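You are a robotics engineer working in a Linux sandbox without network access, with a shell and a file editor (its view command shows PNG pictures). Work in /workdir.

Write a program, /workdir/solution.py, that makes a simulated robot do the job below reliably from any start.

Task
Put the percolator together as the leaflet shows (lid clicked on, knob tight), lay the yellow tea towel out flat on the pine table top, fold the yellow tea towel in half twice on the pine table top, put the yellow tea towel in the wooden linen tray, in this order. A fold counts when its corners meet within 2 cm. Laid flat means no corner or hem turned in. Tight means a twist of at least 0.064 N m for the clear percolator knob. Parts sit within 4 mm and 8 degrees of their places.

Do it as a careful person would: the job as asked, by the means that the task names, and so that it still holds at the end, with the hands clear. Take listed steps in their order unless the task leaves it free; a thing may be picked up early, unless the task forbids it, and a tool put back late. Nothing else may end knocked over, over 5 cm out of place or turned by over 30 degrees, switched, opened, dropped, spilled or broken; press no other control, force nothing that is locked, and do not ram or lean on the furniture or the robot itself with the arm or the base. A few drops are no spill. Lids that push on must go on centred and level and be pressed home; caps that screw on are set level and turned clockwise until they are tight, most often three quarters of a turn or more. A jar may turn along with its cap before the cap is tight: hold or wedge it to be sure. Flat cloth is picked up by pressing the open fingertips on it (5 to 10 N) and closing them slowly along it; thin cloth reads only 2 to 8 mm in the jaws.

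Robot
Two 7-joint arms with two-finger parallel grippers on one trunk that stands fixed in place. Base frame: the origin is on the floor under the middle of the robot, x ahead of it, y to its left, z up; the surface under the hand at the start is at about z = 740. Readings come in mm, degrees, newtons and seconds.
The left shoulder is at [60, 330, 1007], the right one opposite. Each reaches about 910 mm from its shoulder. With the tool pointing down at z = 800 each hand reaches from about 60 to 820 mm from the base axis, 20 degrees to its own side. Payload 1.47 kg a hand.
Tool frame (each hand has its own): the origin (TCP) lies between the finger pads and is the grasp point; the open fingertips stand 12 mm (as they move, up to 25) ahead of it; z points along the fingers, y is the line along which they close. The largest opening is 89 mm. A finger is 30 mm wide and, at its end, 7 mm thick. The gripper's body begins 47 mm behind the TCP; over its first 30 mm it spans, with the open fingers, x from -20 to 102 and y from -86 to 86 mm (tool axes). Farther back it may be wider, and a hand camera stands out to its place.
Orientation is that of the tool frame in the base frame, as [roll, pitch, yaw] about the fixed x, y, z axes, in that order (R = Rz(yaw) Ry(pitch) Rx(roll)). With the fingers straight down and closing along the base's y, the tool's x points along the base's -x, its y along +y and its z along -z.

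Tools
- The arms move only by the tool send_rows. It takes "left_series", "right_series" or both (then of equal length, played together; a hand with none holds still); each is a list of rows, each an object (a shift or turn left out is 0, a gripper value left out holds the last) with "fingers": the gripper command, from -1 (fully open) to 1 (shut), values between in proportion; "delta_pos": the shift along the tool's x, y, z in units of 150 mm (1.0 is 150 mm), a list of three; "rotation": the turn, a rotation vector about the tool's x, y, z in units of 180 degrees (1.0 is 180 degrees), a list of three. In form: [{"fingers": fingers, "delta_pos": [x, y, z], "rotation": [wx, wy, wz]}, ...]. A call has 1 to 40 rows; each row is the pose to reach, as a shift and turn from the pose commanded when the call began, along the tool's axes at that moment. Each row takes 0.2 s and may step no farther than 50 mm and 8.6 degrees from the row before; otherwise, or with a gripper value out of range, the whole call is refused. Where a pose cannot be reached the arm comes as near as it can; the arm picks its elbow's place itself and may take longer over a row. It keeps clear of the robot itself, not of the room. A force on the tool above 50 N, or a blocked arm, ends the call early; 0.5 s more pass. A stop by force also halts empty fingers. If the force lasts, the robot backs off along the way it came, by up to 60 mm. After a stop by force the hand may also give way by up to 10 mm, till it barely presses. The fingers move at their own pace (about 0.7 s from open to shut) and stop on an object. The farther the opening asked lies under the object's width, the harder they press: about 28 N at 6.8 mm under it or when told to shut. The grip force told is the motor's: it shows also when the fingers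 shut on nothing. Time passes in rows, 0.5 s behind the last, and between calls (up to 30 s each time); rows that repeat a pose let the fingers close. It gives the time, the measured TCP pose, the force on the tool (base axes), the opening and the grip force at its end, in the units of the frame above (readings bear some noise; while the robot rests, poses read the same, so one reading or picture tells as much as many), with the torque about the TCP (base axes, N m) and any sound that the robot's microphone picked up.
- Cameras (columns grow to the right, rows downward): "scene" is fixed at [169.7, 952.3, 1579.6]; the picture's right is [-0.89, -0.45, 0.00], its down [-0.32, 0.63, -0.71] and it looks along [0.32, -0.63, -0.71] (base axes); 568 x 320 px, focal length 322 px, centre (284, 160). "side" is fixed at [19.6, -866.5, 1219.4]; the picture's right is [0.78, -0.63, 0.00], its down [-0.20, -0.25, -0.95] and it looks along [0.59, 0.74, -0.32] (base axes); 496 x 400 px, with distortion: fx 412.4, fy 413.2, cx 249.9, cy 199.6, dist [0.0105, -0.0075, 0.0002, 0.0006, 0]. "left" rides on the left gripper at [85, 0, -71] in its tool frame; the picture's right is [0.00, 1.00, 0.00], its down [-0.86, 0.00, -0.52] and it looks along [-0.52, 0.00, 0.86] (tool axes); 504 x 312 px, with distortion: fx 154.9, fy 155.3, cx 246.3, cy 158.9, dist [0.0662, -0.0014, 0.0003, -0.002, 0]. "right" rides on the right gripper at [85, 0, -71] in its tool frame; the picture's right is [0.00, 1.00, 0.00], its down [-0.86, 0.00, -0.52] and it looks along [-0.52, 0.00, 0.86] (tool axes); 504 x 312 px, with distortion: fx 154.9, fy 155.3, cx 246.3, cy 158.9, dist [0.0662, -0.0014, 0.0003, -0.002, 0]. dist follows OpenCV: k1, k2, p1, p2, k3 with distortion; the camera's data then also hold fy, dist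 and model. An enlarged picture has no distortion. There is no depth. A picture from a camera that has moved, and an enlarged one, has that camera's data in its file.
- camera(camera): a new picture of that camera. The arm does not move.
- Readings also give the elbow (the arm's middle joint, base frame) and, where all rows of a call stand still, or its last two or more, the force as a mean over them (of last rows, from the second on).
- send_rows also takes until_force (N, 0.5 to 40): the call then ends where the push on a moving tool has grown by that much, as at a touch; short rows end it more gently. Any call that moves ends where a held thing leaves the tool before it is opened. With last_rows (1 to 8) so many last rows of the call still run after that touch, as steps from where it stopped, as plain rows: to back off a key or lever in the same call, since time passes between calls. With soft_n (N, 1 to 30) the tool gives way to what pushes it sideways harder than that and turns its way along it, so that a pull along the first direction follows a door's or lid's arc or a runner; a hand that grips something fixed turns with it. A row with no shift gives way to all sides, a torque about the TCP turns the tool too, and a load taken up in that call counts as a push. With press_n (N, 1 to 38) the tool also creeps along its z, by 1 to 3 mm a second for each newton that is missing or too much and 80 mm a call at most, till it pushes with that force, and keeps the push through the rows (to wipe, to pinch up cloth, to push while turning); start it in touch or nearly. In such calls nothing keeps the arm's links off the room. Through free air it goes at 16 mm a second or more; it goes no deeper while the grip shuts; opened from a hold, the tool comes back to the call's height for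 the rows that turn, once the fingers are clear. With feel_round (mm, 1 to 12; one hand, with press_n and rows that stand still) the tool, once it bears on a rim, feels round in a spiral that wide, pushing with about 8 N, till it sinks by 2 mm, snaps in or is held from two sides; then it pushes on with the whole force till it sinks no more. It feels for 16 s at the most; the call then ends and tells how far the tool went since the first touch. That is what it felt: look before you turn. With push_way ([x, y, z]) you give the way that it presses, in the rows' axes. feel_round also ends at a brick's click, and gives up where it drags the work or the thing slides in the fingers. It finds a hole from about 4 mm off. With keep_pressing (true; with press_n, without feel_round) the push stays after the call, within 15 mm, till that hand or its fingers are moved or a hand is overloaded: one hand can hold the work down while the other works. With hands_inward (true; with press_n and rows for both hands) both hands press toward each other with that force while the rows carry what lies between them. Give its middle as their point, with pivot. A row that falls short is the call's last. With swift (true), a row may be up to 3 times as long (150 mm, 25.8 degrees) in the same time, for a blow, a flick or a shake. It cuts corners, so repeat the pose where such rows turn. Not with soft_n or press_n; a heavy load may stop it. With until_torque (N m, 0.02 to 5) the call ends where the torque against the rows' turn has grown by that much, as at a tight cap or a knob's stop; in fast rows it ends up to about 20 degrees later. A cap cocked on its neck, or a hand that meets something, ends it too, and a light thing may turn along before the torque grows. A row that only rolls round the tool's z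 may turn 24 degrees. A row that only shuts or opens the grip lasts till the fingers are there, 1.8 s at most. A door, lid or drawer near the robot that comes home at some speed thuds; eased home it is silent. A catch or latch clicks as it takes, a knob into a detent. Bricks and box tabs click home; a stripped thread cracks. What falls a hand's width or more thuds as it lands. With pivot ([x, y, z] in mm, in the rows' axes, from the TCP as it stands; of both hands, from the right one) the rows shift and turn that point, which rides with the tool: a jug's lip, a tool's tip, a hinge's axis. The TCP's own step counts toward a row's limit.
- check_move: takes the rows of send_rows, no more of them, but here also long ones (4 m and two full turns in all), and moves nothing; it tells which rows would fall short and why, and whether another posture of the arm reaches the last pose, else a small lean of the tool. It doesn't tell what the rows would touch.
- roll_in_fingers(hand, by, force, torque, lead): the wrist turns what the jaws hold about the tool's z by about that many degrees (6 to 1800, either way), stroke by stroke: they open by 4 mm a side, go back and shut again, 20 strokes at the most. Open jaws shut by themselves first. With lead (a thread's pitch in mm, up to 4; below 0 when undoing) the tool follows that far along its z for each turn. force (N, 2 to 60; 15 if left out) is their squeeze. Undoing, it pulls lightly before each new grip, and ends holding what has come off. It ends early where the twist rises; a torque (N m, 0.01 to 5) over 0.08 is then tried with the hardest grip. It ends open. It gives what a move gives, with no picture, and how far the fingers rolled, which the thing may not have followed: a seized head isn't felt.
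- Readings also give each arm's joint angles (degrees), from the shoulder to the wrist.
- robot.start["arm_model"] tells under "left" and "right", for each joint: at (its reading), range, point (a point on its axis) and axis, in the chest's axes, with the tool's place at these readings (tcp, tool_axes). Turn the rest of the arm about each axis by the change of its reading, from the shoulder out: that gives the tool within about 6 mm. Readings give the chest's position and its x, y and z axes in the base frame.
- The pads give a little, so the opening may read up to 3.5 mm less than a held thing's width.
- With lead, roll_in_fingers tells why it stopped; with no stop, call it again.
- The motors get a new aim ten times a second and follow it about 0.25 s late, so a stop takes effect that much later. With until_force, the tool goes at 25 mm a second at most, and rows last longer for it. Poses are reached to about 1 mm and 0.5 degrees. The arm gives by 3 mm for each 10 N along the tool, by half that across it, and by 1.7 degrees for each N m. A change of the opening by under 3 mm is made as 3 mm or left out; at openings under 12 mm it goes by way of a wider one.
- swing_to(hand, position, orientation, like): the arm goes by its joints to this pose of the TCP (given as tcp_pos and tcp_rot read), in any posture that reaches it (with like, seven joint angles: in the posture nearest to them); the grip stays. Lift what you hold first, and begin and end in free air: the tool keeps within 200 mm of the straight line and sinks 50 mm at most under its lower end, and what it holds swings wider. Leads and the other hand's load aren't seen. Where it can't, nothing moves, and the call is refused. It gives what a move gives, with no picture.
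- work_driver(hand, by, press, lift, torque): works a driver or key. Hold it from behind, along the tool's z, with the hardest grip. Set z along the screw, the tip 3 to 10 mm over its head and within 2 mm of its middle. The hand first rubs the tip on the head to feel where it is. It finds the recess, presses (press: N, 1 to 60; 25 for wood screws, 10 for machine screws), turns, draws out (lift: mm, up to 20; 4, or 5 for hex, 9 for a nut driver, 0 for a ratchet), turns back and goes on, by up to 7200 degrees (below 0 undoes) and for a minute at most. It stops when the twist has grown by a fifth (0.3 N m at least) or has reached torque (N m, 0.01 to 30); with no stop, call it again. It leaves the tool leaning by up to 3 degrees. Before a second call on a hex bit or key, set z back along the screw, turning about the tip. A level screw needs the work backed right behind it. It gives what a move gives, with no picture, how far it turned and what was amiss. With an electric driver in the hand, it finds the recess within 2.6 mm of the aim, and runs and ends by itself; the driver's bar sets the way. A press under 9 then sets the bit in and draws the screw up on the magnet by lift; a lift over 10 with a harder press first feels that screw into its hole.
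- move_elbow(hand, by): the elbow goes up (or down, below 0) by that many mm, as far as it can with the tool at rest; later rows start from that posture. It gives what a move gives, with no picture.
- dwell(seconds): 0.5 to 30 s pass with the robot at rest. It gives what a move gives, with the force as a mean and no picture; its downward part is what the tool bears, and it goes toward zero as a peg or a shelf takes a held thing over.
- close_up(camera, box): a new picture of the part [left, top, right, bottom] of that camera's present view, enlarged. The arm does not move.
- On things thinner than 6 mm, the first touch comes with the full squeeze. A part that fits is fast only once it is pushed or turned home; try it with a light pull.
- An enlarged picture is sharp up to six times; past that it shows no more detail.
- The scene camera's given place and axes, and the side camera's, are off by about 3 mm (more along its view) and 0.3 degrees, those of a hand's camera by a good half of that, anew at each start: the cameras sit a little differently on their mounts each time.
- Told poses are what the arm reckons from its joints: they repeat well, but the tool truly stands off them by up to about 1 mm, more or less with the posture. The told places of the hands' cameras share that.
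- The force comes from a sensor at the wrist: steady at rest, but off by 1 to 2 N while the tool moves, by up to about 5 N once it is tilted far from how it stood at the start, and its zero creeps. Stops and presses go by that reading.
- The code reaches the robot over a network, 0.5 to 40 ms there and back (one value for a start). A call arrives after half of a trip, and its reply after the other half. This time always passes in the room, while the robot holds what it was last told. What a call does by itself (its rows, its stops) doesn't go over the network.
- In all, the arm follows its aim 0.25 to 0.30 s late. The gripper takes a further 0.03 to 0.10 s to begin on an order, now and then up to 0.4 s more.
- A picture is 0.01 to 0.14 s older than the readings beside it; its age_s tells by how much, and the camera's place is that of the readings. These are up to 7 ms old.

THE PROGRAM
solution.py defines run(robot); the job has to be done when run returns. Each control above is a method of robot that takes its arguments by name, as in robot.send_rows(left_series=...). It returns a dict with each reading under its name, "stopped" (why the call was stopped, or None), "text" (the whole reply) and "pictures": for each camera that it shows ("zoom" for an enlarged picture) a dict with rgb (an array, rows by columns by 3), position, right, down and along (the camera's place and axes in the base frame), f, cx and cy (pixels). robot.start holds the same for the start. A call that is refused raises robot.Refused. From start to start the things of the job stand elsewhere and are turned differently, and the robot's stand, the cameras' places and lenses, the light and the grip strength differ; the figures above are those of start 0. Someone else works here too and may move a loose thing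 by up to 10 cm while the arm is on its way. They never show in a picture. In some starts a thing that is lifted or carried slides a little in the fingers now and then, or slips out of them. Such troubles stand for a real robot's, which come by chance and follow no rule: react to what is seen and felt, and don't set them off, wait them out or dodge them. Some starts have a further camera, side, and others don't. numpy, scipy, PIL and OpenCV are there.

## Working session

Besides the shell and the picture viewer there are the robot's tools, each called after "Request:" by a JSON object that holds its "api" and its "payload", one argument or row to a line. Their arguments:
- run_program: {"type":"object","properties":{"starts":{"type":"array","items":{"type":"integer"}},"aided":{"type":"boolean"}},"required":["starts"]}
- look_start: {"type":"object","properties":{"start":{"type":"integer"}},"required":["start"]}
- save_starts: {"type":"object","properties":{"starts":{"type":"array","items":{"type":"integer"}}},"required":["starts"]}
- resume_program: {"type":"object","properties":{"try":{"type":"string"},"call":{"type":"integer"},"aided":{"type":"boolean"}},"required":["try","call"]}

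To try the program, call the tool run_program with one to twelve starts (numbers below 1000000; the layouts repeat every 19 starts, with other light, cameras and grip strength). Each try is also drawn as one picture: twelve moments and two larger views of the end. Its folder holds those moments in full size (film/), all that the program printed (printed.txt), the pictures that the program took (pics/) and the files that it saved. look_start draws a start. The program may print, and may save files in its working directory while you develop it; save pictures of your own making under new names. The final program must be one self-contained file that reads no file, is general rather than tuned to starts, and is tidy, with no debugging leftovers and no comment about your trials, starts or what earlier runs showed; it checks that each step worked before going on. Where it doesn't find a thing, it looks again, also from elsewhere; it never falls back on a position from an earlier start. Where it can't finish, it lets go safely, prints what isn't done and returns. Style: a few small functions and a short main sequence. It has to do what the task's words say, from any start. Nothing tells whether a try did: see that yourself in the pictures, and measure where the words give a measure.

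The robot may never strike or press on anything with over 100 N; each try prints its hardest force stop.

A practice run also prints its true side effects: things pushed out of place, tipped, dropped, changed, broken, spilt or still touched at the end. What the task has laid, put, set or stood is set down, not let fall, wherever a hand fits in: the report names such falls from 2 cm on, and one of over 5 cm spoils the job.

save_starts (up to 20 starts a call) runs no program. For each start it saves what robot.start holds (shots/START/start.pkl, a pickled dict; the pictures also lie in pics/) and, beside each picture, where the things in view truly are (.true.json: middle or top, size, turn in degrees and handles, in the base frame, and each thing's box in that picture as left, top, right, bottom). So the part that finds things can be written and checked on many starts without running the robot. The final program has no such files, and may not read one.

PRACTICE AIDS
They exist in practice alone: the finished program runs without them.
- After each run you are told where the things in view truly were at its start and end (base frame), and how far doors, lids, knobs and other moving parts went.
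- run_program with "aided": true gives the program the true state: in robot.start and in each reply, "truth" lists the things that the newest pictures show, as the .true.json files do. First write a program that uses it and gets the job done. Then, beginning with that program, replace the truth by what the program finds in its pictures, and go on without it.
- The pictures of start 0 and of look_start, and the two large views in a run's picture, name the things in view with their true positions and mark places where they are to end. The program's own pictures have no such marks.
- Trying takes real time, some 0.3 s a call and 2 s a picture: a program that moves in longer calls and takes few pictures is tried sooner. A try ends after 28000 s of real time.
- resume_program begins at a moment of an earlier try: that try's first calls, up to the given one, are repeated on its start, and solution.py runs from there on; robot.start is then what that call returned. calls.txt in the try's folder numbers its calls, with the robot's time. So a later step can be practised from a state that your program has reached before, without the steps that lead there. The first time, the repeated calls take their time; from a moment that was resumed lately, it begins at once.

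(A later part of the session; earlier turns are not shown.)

View /workdir/m0.png

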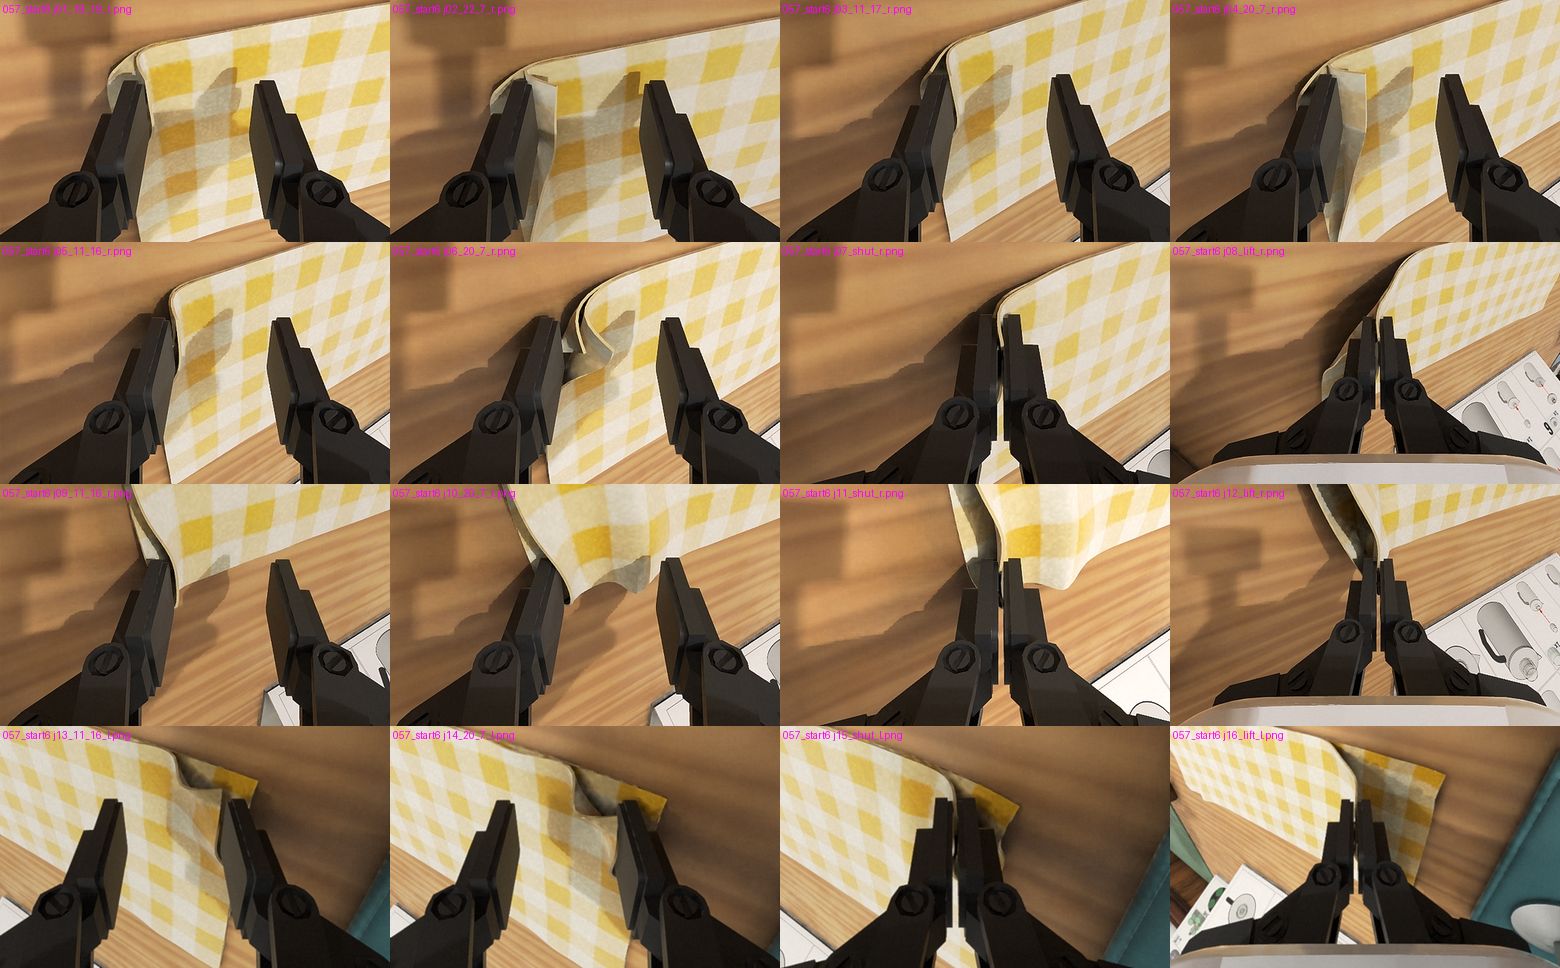

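```bash
cd /workdir && ls dev && cat dev/p0_head.py dev/p1_arms.py
```

```text
dbg.py
e1.py
e10.py
e11.py
e12.py
e13.py
e14.py
e15.py
e16.py
e17.py
e18.py
e19.py
e2.py
e20.py
e21.py
e22.py
e23.py
e24.py
e25.py
e26.py
e27.py
e28.py
e29.py
e3.py
e30.py
e31.py
e32.py
e4.py
e5.py
e6.py
e7.py
e8.py
e9.py
kin.py
lib0.py
mont.py
off.py
old2_p6.py
old_p4.py
old_p6.py
p0_head.py
p1_arms.py
p2_view.py
p3_parts_see.py
p4_towel_see.py
p5_percolator.py
p6_towel.py
p7_room.py
r.py
t1.py
t10.py
t11.py
t12.py
t13.py
t2.py
t3.py
t4.py
t5.py
t6.py
t7.py
t8.py
t9.py
tw.py
v.py
"""Assemble the percolator, then spread, fold and put away the tea towel."""
import collections
import itertools

import cv2
import numpy as np
from scipy import ndimage
from scipy.optimize import least_squares
from scipy.spatial.transform import Rotation

HANDS = ("left", "right")
SIDE = {"left": 1.0, "right": -1.0}
OPEN = 89.0
TABLE = 740.0


class Failed(Exception):
    """A step could not be done."""


def unit(v):
    v = np.asarray(v, float)
    return v / np.linalg.norm(v)


def norm(v):
    return float(np.linalg.norm(v))


def heading(v):
    return float(np.degrees(np.arctan2(v[1], v[0])))


def toward(angle):
    return np.array([np.cos(np.radians(angle)), np.sin(np.radians(angle))])


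def wrap(angle, period=360.0):
    return (angle + period / 2) % period - period / 2


# ---------------------------------------------------------------- moving the arms

def pose(xy, z, yaw, lean=(0.0, 0.0)):
    """A hand pose: place, turn about the vertical, and the way the fingers lean (degrees).

    At yaw 0 the fingers close along y and the camera is on the robot's side."""
    return np.array([xy[0], xy[1], z, yaw, lean[0], lean[1]], float)


def axes_of(p):
    lean = Rotation.from_rotvec([p[5], -p[4], 0.0], degrees=True)
    return (lean * Rotation.from_euler("z", p[3], degrees=True)).as_matrix() @ np.diag([-1.0, 1.0, -1.0])


def raised(p, dz):
    return p + [0, 0, dz, 0, 0, 0]


def shifted(p, xy):
    return p + [xy[0], xy[1], 0, 0, 0, 0]


def turned(p, angle):
    return p + [0, 0, 0, angle, 0, 0]


def fingertip(gap):
    """How far the fingertips stand ahead of the TCP at this opening."""
    return 25.0 - 13.0 * ((gap - 10.0) / 79.0) ** 2


class Arms:
    """The robot's controls, with poses in the base frame."""

    def __init__(self, robot):
        self.robot = robot
        self.now = robot.dwell(seconds=0.5)
        self.shoulder = {h: np.array(self.now["chest position"][:2]) + [60.0, 330.0 * SIDE[h]] for h in HANDS}
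        self.aim = {h: self.pose(h) for h in HANDS}
        self.camera_shift = {h: np.zeros(3) for h in HANDS}

    def axes(self, hand):
        return Rotation.from_euler("xyz", self.now[hand + "_tcp_rot"], degrees=True).as_matrix()

    def place(self, hand):
        return np.array(self.now[hand + "_tcp_pos"], float)

    def gap(self, hand):
        return self.now[hand + "_finger_gap"]

    def force(self, hand):
        return np.array(self.now[hand + "_contact_force"], float)

    def wrist(self, hand, xy, yaw):
        """The last joint's angle that this yaw takes with the elbow up."""
        return SIDE[hand] * (yaw - heading(np.asarray(xy[:2]) - self.shoulder[hand])) - 180.0

    def yaw_for(self, hand, xy, wrist):
        return SIDE[hand] * (wrist - self.wrist(hand, xy, 0.0))

    def easy_yaw(self, hand, xy, yaw, period=360.0, wrist=0.0):
        """The yaw, give or take whole periods, that leaves the last joint nearest to `wrist`."""
        return yaw - SIDE[hand] * period * round((self.wrist(hand, xy, yaw) - wrist) / period)

    def pose(self, hand):
        axes, place = self.axes(hand), self.place(hand)
        flat = axes[:2, 2]
        lean = flat / max(norm(flat), 1e-9) * np.degrees(np.arctan2(norm(flat), -axes[2, 2]))
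        yaw = heading(Rotation.from_rotvec([-lean[1], lean[0], 0], degrees=True).apply(-axes[:, 0]))
        return pose(place, place[2], self.easy_yaw(hand, place, yaw, wrist=self.now[hand + "_joint angles"][6]), lean)

    def call(self, control, hands, goals=None, **arguments):
        """Use a control, and keep track of the poses that the next rows will start from."""
        self.now = getattr(self.robot, control)(**arguments)
        if self.now["stopped"] and "as was ask" not in self.now["stopped"] and "torque" not in self.now["stopped"]: say(self, 'STOP ' + control)  #DBG
        for hand in hands:
            found = self.pose(hand)
            goal = goals[hand] if goals and not self.now["stopped"] else found
            self.aim[hand] = goal + 0.3 * (found - goal) if norm(found - goal) < 2.0 else found
        return self.now["stopped"]

    def rows(self, hand, poses, gaps):
        place, axes = self.aim[hand][:3], axes_of(self.aim[hand])
        rows = []
        for p, gap in zip(poses, gaps):
            row = {"delta_pos": (axes.T @ (p[:3] - place) / 150.0).tolist(),
                   "rotation": (Rotation.from_matrix(axes.T @ axes_of(p)).as_rotvec() / np.pi).tolist()}
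            if gap is not None:
                row["fingers"] = float(np.clip(1.0 - 2.0 * gap / OPEN, -1.0, 1.0))
            rows.append(row)
        return rows

    def trace(self, ways, speed, spin):
        """Cut each hand's way points into rows that the hands play together."""
        last = {h: self.aim[h] for h in ways}
        out = {h: [] for h in ways}
        for goals in zip(*ways.values()):
            steps = [g - last[h] for h, g in zip(ways, goals)]
            seconds = max(max(norm(s[:3]) / speed, (abs(s[3]) + norm(s[4:])) / spin) for s in steps)
            count = max(1, int(np.ceil(seconds / 0.2)))
            for h, s in zip(ways, steps):
                out[h] += [last[h] + s * k / count for k in range(1, count + 1)]
                last[h] = last[h] + s
        return {h: poses + poses[-1:] for h, poses in out.items()}

    def move(self, ways, speed=220.0, gap=None, spin=40.0, **options):
        """Take one or both hands through their way points; returns why it stopped, or None."""
        poses = self.trace({h: np.atleast_2d(w) for h, w in ways.items()}, speed, spin)
        total = len(next(iter(poses.values())))
        size = int(np.ceil(total / np.ceil(total / 40)))
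        for first in range(0, total, size):
            part = {h: p[first:first + size] for h, p in poses.items()}
            series = {h + "_series": self.rows(h, p, [gap] * size) for h, p in part.items()}
            if self.call("send_rows", part, {h: p[-1] for h, p in part.items()}, **series, **options):
                return self.now["stopped"]
            if any(norm(self.place(h) - p[-1][:3]) > 15 for h, p in part.items()):
                log('SHORT', [(h[0], self.place(h).astype(int), p[-1].astype(int)) for h, p in part.items()], [str(v)[8:90] for k, v in self.now.items() if 'reach' in k])  #DBG
                return "out of reach"
        return None

    def travel(self, goals, height, **options):
        """Go up to a safe height, across, and down to the goals."""
        def lifted(p):
            return raised(p, max(0.0, height - p[2]))
        return self.move({h: [lifted(self.aim[h]), lifted(goal), goal] for h, goal in goals.items()}, **options)

    def fingers(self, hands, gaps, **options):
        gaps = np.atleast_1d(gaps)
        series = {h + "_series": self.rows(h, [self.aim[h]] * len(gaps), gaps) for h in hands}
        return self.call("send_rows", hands, None if options else self.aim, **series, **options)

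    def work_fingers(self, strokes, press):
        """Open or shut slowly while pressing down; a stroke is (first gap, last gap, the hand's shift meanwhile)."""
        count = max(1, int(max(abs(last - first) for first, last, _ in strokes.values()) / 5))
        shares = np.clip(np.arange(count + 4) / count, 0, 1)
        series = {}
        for hand, (first, last, shift) in strokes.items():
            gaps = first + (last - first) * np.r_[0, shares[:-1]]
            series[hand + "_series"] = self.rows(hand, [shifted(self.aim[hand], share * shift) for share in shares],
                                                 np.where(gaps < 13, 0.0, gaps))
        return self.call("send_rows", strokes, **series, press_n=press)

    def swing(self, hand, goal):
        """Go by the joints, and arrive with the elbow up."""
        reach = heading(goal[:2] - self.shoulder[hand]) * -SIDE[hand]
        like = [reach, 5.0, 0.0, 105.0, 0.0, 75.0, float(np.clip(self.wrist(hand, goal, goal[3]), -170, 170))]
        turn = Rotation.from_matrix(axes_of(goal)).as_euler("xyz", degrees=True)
        self.call("swing_to", [hand], {hand: goal}, hand=hand, position=goal[:3].tolist(), orientation=turn.tolist(),
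                  like=like)

    def wait(self, seconds):
        self.call("dwell", [], seconds=seconds)

    def picture(self, hand, points=None):
        """The hand camera's picture, or the part of it that shows these points, enlarged."""
        shift = self.axes(hand) @ self.camera_shift[hand]
        whole = View(self.robot.camera(camera=hand)["pictures"][hand], shift)
        if points is None:
            return whole
        return View(self.robot.close_up(camera=hand, box=whole.box_round(points))["pictures"]["zoom"], shift)
```

```bash
cd /workdir && cat dev/p6_towel.py
```

```text
# ---------------------------------------------------------------- handling the towel

Spot = collections.namedtuple("Spot", "pose gap shift")


def level_spot(point, yaw, gap):
    return Spot(pose(point, TABLE + fingertip(gap), yaw), gap, np.zeros(2))


def top_spot(tip):
    """A grip of the top layer alone, a little way in from a pointed place."""
    return level_spot(tip.point + 48 * toward(tip.inward), tip.inward + 90, 44.0)


def edge_spot(point, inward, bite, thickness=1.3):
    """A grip of an edge: one finger holds the cloth down, the other comes along the table and scoops it up."""
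    gap, way = bite + 7.0, toward(inward)
    tilt = thickness / (gap + 7)
    middle = point + (bite - gap / 2 - tilt * fingertip(gap)) * way
    return Spot(pose(middle, TABLE + fingertip(gap), inward + 90, np.degrees(tilt) * way), gap, (gap / 2 - 1) * way)


def tip_spot(sight, tip, inward):
    """A grip of a pointed place: of a flat corner by the hem that lies across `inward`, else across the point."""
    if sight.squareness(tip) > 0.4:
        swing = 45.0 if wrap(inward - tip.inward) > 0 else -45.0
        return edge_spot(tip.point + 17 * toward(tip.inward - swing), tip.inward + swing, BITE)
    middle = tip.point + 24 * toward(tip.inward)
    steps = np.arange(-40.0, 41.0)
    across = toward(tip.inward + 90)
    covered = steps[sight.at(sight.mask, middle + steps[:, None] * across)]
    low, high = (covered.min(), covered.max()) if len(covered) else (0.0, 0.0)
    return level_spot(middle + (low + high) / 2 * across, tip.inward, float(np.clip(high - low + 8, 46, 70)))


class Towel:
    """Both hands' work on the towel, within the clear part of the table from `low` to `high`."""

    def __init__(self, arms, low, high):
        self.arms, self.low, self.high = arms, np.array(low, float), np.array(high, float)
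        self.mid = np.array([self.low[0] + 200.0, self.high[1] - 270.0])
        self.near_hem = max(self.low[0] + 15.0, min(self.high[0] - 372.0, 290.0))
        self.level_yaw, self.tried, self.hem_helps = {}, [], True

    def usable(self, hand, xy, yaw):
        """The nearest yaw that the wrist can take there."""
        return self.arms.yaw_for(hand, xy, np.clip(self.arms.wrist(hand, xy, yaw), -165.0, 165.0))

    def sight(self, low, high):
        plan = Plan([self.arms.picture("left", patch(low, high, TABLE))], low, high, TABLE + 2)
        return Sight(plan, (plan.xy > self.low + 2).all(-1) & (plan.xy[..., 0] < self.high[0] - 2))

    def look(self, across=0.0, closely=True):
        xy = np.array([self.mid[0] + 10.0, max(self.mid[1] + across, -40.0)])
        self.arms.travel({"left": pose(xy, TABLE + 380, self.usable("left", xy, 0.0), (-8, 0))}, TABLE + 260, gap=OPEN)
        sight = self.sight(self.low - [10, 20], self.high + [10, 60])
        if closely:
            sight = self.sight(np.floor(sight.outline.min(0) - 40), np.ceil(sight.outline.max(0) + 40))
        draw(self, sight)  #DBG
        return sight

    def cramp(self, hand, spot):
        """By how much the hand at this spot would be short of room or of reach."""
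        place, ahead, across = spot.pose[:2], toward(spot.pose[3]), toward(spot.pose[3] + 90)
        fingers = np.array([place + a * ahead + b * across * (spot.gap / 2 + 7) for a in (-15, 15) for b in (-1, 1)])
        body = np.array([place + a * ahead + b * across for a in (-102, 20) for b in (-70, 70)])
        radius = norm(place - self.arms.shoulder[hand])
        return max(0.0, self.low[1] + 25 - fingers[:, 1].min(), fingers[:, 1].max() - self.high[1] - 10,
                   self.low[0] + 5 - place[0], fingers[:, 0].max() - self.high[0] + 3,
                   *(body.max(0) - self.high - [40, 70]), radius - 675, 195 - radius,
                   abs(self.arms.wrist(hand, place, spot.pose[3])) - 168)

    def facing(self, hand, spot, span):
        """The spot, turned so that the wrist can later point the cloth's `span` at the other hand."""
        turn = wrap(-90.0 * SIDE[hand] - span)
        best = min((spot._replace(pose=turned(spot.pose, 180.0 * k)) for k in range(-4, 5)),
                   key=lambda s: 50 * self.cramp(hand, s) + abs(SIDE[hand] * (s.pose[3] + turn) - 60.0))
        self.level_yaw[hand] = best.pose[3] + turn
        return best

    def touch_down(self, spots, press):
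        """Set the fingertips on their spots."""
        arms = self.arms
        mark(spots)  #DBG
        if arms.travel({h: raised(s.pose, 70) for h, s in spots.items()}, TABLE + 200):
            raise Failed("the towel is out of reach")
        for hand, spot in spots.items():
            arms.fingers([hand], spot.gap)
        arms.move({h: raised(s.pose, 45) for h, s in spots.items()}, speed=100)
        arms.move({h: raised(s.pose, 2) for h, s in spots.items()}, speed=25, until_force=press)
        series = {h + "_series": arms.rows(h, [arms.aim[h]] * 4, [None] * 4) for h in spots}
        arms.call("send_rows", spots, **series, press_n=press)
        if max(arms.place(h)[2] - s.pose[2] for h, s in spots.items()) > 22:
            raise Failed("something is in the way of the fingers")

    def pinch(self, spots):
        arms = self.arms
        self.tried += [spot.pose[:2] for spot in spots.values()]
        self.touch_down(spots, 7)
        gaps = {h: s.gap for h, s in spots.items()}
        for _ in range(8):
            if not arms.work_fingers({h: (gaps[h], 0.0, s.shift * gaps[h] / s.gap) for h, s in spots.items()}, 7):
                break
            gaps = {h: arms.gap(h) for h in spots}
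        say(arms, 'shut', *spots)  #DBG
        self.carry({h: raised(arms.aim[h], 20) for h in spots}, speed=60)
        if min(arms.gap(h) for h in spots) < 1.3:
            raise Failed("the grip of the towel is too slight")

    def holds(self, hand):
        return 0.8 < self.arms.gap(hand) < 18

    def carry(self, ways, speed=130.0):
        if self.arms.move(ways, speed=speed):
            raise Failed("the towel could not be carried on")
        if not all(self.holds(h) for h in ways):
            raise Failed("the towel is not in the hand")

    def smooth_out(self, way, apart=np.zeros(2)):
        """Let go, and stroke the pinched-up ends out along this way without touching what lies flat."""
        arms = self.arms
        arms.fingers(HANDS, 21.0)
        ends = {h: shifted(arms.aim[h], 42 * way) for h in HANDS}
        arms.move({h: [end, shifted(raised(end, 70), SIDE[h] * apart)] for h, end in ends.items()}, speed=80)

    def let_go(self):
        """Set down whatever the hands hold, in the middle of the clear part."""
        arms = self.arms
        holding = sorted((h for h in HANDS if self.holds(h)), key=lambda h: arms.aim[h][2])
        for hand in sorted(HANDS, key=lambda h: holding.index(h) if h in holding else -1):
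            place = arms.aim[hand]
            if hand in holding and place[2] > TABLE + 70:
                xy = self.mid + [60, 150 * SIDE[hand]]
                yaw = self.usable(hand, xy, place[3])
                arms.move({hand: [pose(xy - [60, 40 * SIDE[hand]], place[2], yaw), pose(xy, TABLE + 45, yaw)]}, speed=150)
            arms.fingers([hand], max(50.0, arms.gap(hand)))
            arms.move({hand: raised(arms.aim[hand], 60)})
            park(arms, hand)

    # ---- spreading

    def trail(self):
        """Let the towel hang from the right hand, then draw it over the table: its lowest corner comes last."""
        arms = self.arms

        def at(across, height, lean):
            xy = self.mid + [0, across]
            return pose(xy, TABLE + height, self.usable("right", xy, -30.0), lean * unit(xy - arms.shoulder["right"]))

        self.carry({"right": [raised(arms.aim["right"], 120), at(190, 570, 55)]}, speed=200)
        arms.wait(1.0)
        self.carry({"right": [at(170, 520, 48), at(-130, 270, 0), at(-250, 230, 0)]})

    def abreast(self, x, height, width, lean=0.0):
        """Poses for the hands side by side."""
        places = {h: np.array([x, self.mid[1] + SIDE[h] * width / 2]) for h in HANDS}
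        return {h: pose(xy, TABLE + height, self.usable(h, xy, self.level_yaw[h]), (lean, 0)) for h, xy in places.items()}

    def carry_abreast(self, *stations):
        way = [self.abreast(*station) for station in stations]
        self.carry({h: [poses[h] for poses in way] for h in HANDS})

    def stretch(self, most):
        """Lift the towel between the hands and draw it taut; returns how far apart they get."""
        arms, x = self.arms, self.low[0] + 170.0
        width = min(norm(arms.place("left") - arms.place("right")), 280.0)
        self.carry({h: raised(arms.aim[h], max(0.0, TABLE + 120 - arms.aim[h][2])) for h in HANDS})
        self.carry_abreast((x, 400, width))
        arms.move(self.abreast(x, 400, most), speed=25, until_force=2.0)
        width = norm(arms.place("left") - arms.place("right"))
        log('WIDTH', round(width), arms.gap('left'), arms.gap('right'), arms.force('left'), [round(arms.aim[h][3]) for h in HANDS])  #DBG
        return width

    def lay(self, width, length):
        """Draw the hanging towel over the table's front edge, and down flat behind it."""
        edge, end = self.low[0], self.near_hem + length
        self.carry_abreast((edge - 15, 380, width, -22), (edge - 15, length - 28, width, -22), (edge + 140, 130, width),
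                           (end - 40, 50, width), (end, 31, width))
        self.smooth_out(toward(0))

    def hem_spots(self, sight):
        """Grips for the ends of the likeliest long hem that the hands can get at, if there is one."""
        for score, left, right, inward in sight.long_hems():
            spots = {hand: self.facing(hand, tip_spot(sight, tip, inward), heading(other.point - tip.point))
                     for hand, tip, other in (("left", left, right), ("right", right, left))}
            log('HEM', round(score, 2), [(round(s.gap), round(self.cramp(h, s))) for h, s in spots.items()]) if score > 0.55 else 0  #DBG
            if score > 0.55 and max(self.cramp(h, s) for h, s in spots.items()) < 6:
                return spots
        return None

    def first_spot(self, sight):
        """Where to take the towel to let it hang: best by one of its own corners."""
        middle = sight.outline.mean(0)
        choices = [(-9.0, level_spot(middle, 0.0, 60.0), 0.0)]
        for tip in sight.tips:
            worth = sight.squareness(tip) + norm(tip.point - middle) / 100
            choices += [(worth, tip_spot(sight, tip, tip.inward + turn), tip.inward) for turn in (-45, 45)]
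            choices += [(worth - (0.5 if self.hem_helps else -0.5), top_spot(tip), tip.inward)]

        def promise(choice):
            spot = self.facing("right", *choice[1:])
            used = sum(norm(spot.pose[:2] - earlier) < 30 for earlier in self.tried[-3:])
            return choice[0] - 2 * used - self.cramp("right", spot) - 10 * bool(self.cramp("right", spot))

        return self.facing("right", *max(choices, key=promise)[1:])

    def lay_by_diagonal(self, sight):
        """Hang the towel from a tip, take the corner that trails, and lay it down from these two."""
        arms = self.arms
        park(arms, "left")
        self.pinch({"right": self.first_spot(sight)})
        self.trail()
        sight = self.look(110, closely=False)
        tip = max(sight.tips, key=lambda t: t.point[1])
        log('TRAIL', round(tip.point[1] - arms.place("right")[1]), round(sight.squareness(tip), 1))  #DBG
        spot = self.facing("left", tip_spot(sight, tip, tip.inward + 45 * np.sign(wrap(-90 - tip.inward))), tip.inward)
        if tip.point[1] < arms.place("right")[1] + 270 or self.cramp("left", spot):
            park(arms, "left")
            down = shifted(raised(arms.aim["right"], -180), (0, 10))
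            arms.move({"right": down}, speed=130)
            raise Failed("the towel trails too short")
        self.pinch({"left": spot})
        self.lay(self.stretch(500.0) - 20, 260)

    def spread(self, sight):
        spots = self.hem_spots(sight) if self.hem_helps else None
        if spots:
            self.pinch(spots)
            self.lay(self.stretch(LONG) - 6, SHORT - BITE)
        else:
            self.lay_by_diagonal(sight)
        return bool(spots)

    # ---- folding

    def fold_toward(self, sight):
        """Bring the far hem onto the near one."""
        near_left, near_right, far_right, far_left = sight.corners
        across = unit(far_right - far_left)
        starts = {"left": far_left + 17 * across, "right": far_right - 17 * across}
        ends = {"left": near_left + 17 * across, "right": near_right - 17 * across}
        way = unit(near_left + near_right - far_left - far_right)
        spots = {h: self.facing(h, edge_spot(starts[h], heading(way), BITE), -90 * SIDE[h]) for h in HANDS}
        self.pinch(spots)

        def at(hand, run, height, lean):
            place = starts[hand] + run / SHORT * (ends[hand] - starts[hand])
            return pose(place - 25 * np.radians(lean) * way, TABLE + 25 + height, spots[hand].pose[3], lean * way)

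        stations = ((BITE + 34, 36, 0), (SHORT / 2, SHORT / 2 - BITE - 5, 0), (SHORT - BITE - 31, 38, 15), (SHORT - BITE + F1, 9, 15))
        self.carry({h: [at(h, *station) for station in stations] for h in HANDS}, speed=80)
        self.smooth_out(way)

    def fold_across(self, sight):
        """Bring the left end onto the right one, with one hand behind the other."""
        def stand(end, way, run, height):
            """The left hand at the loose corners and the right one at the crease, leaning apart."""
            back = toward(heading(way) + 90)
            return {h: pose(end + run * way + inset * back, TABLE + 25 + height, heading(back) + yaw, lean * back)
                    for h, inset, yaw, lean in (("left", IN[0], 0, IN[2]), ("right", IN[1], -180, -IN[3]))}

        def carry(*stands):
            self.carry({h: [s[h] for s in stands] for h in HANDS}, speed=80)

        near_left, end, _, far_left = sight.corners
        way, bite, side = unit(end - near_left), BITE2, unit(far_left - near_left)
        spots = {}
        for hand, p in stand(near_left, way, 0, 0).items():
            spot = edge_spot(near_left + norm(p[:2] - near_left) * side, heading(way), bite, 1.0)
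            spots[hand] = spot._replace(pose=np.r_[spot.pose[:3], p[3], spot.pose[4:] + p[4:]])
        self.arms.travel({"left": pose((300, 330), TABLE + 260, 0)}, TABLE + 260)
        self.pinch(spots)
        drag = max(0.0, -190 - end[1])
        carry(stand(near_left, way, 125, 115), stand(near_left, way, LONG / 2 - 95 - drag - min(drag, 40), 150),
              stand(near_left, way, LONG / 2 - drag, LONG / 2 - bite - 10))
        below = self.arms.place("left")[1] - 50
        sight = self.sight(np.array([self.low[0], below - 260]), np.array([self.near_hem + 260, below]))
        draw(self, sight); corners = sight.corners  #DBG
        end, way = corners[1], unit(corners[1] - corners[0])
        carry(stand(end, way, -bite - 45, 50), stand(end, way, F2 - bite, 15))
        self.smooth_out(way, 10 * toward(heading(way) - 90))
        self.arms.move({h: shifted(raised(self.arms.aim[h], 100), (0, 150 * SIDE[h])) for h in HANDS})

    def put_in(self, sight, middle, yaw):
        """Take the folded towel by its spine, draw it over the tray's far wall and down inside."""
        arms, bite = self.arms, 80.0
        near_left, near_right, far_right, far_left = sight.corners
        spine, way = (near_left + far_left) / 2, unit(near_right + far_right - near_left - far_left)
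        spot = edge_spot(spine, heading(way), bite, 5.0)
        spot = spot._replace(pose=turned(spot.pose, -180), shift=spot.shift + BIAS * way)
        park(arms, "left")
        self.pinch({"right": spot})
        length, back = 165.0, toward(yaw + 180)

        def at(run, height):
            return pose(middle + (run - 136.5) * back, TABLE + 31 + height, yaw - 90)

        lifted = [pose(spine + run * way, TABLE + height, spot.pose[3]) for run, height in ((110, 155), (150, 245))]
        self.carry({"right": lifted + [at(-50, 220)]})
        towel_truth(arms, 'right')  #DBG
        self.carry({"right": [at(-50, length), at(30, length - 10), at(100, 120), at(length - 15, 70),
                              at(length + 12, 35), at(length + 26, 15)]}, speed=80)
        arms.fingers(["right"], [0, 0, 0], press_n=4)
        arms.work_fingers({"right": (10.0, 76.0, 23 * back)}, 4)
        arms.move({"right": raised(arms.aim["right"], 120)}, speed=100)
```

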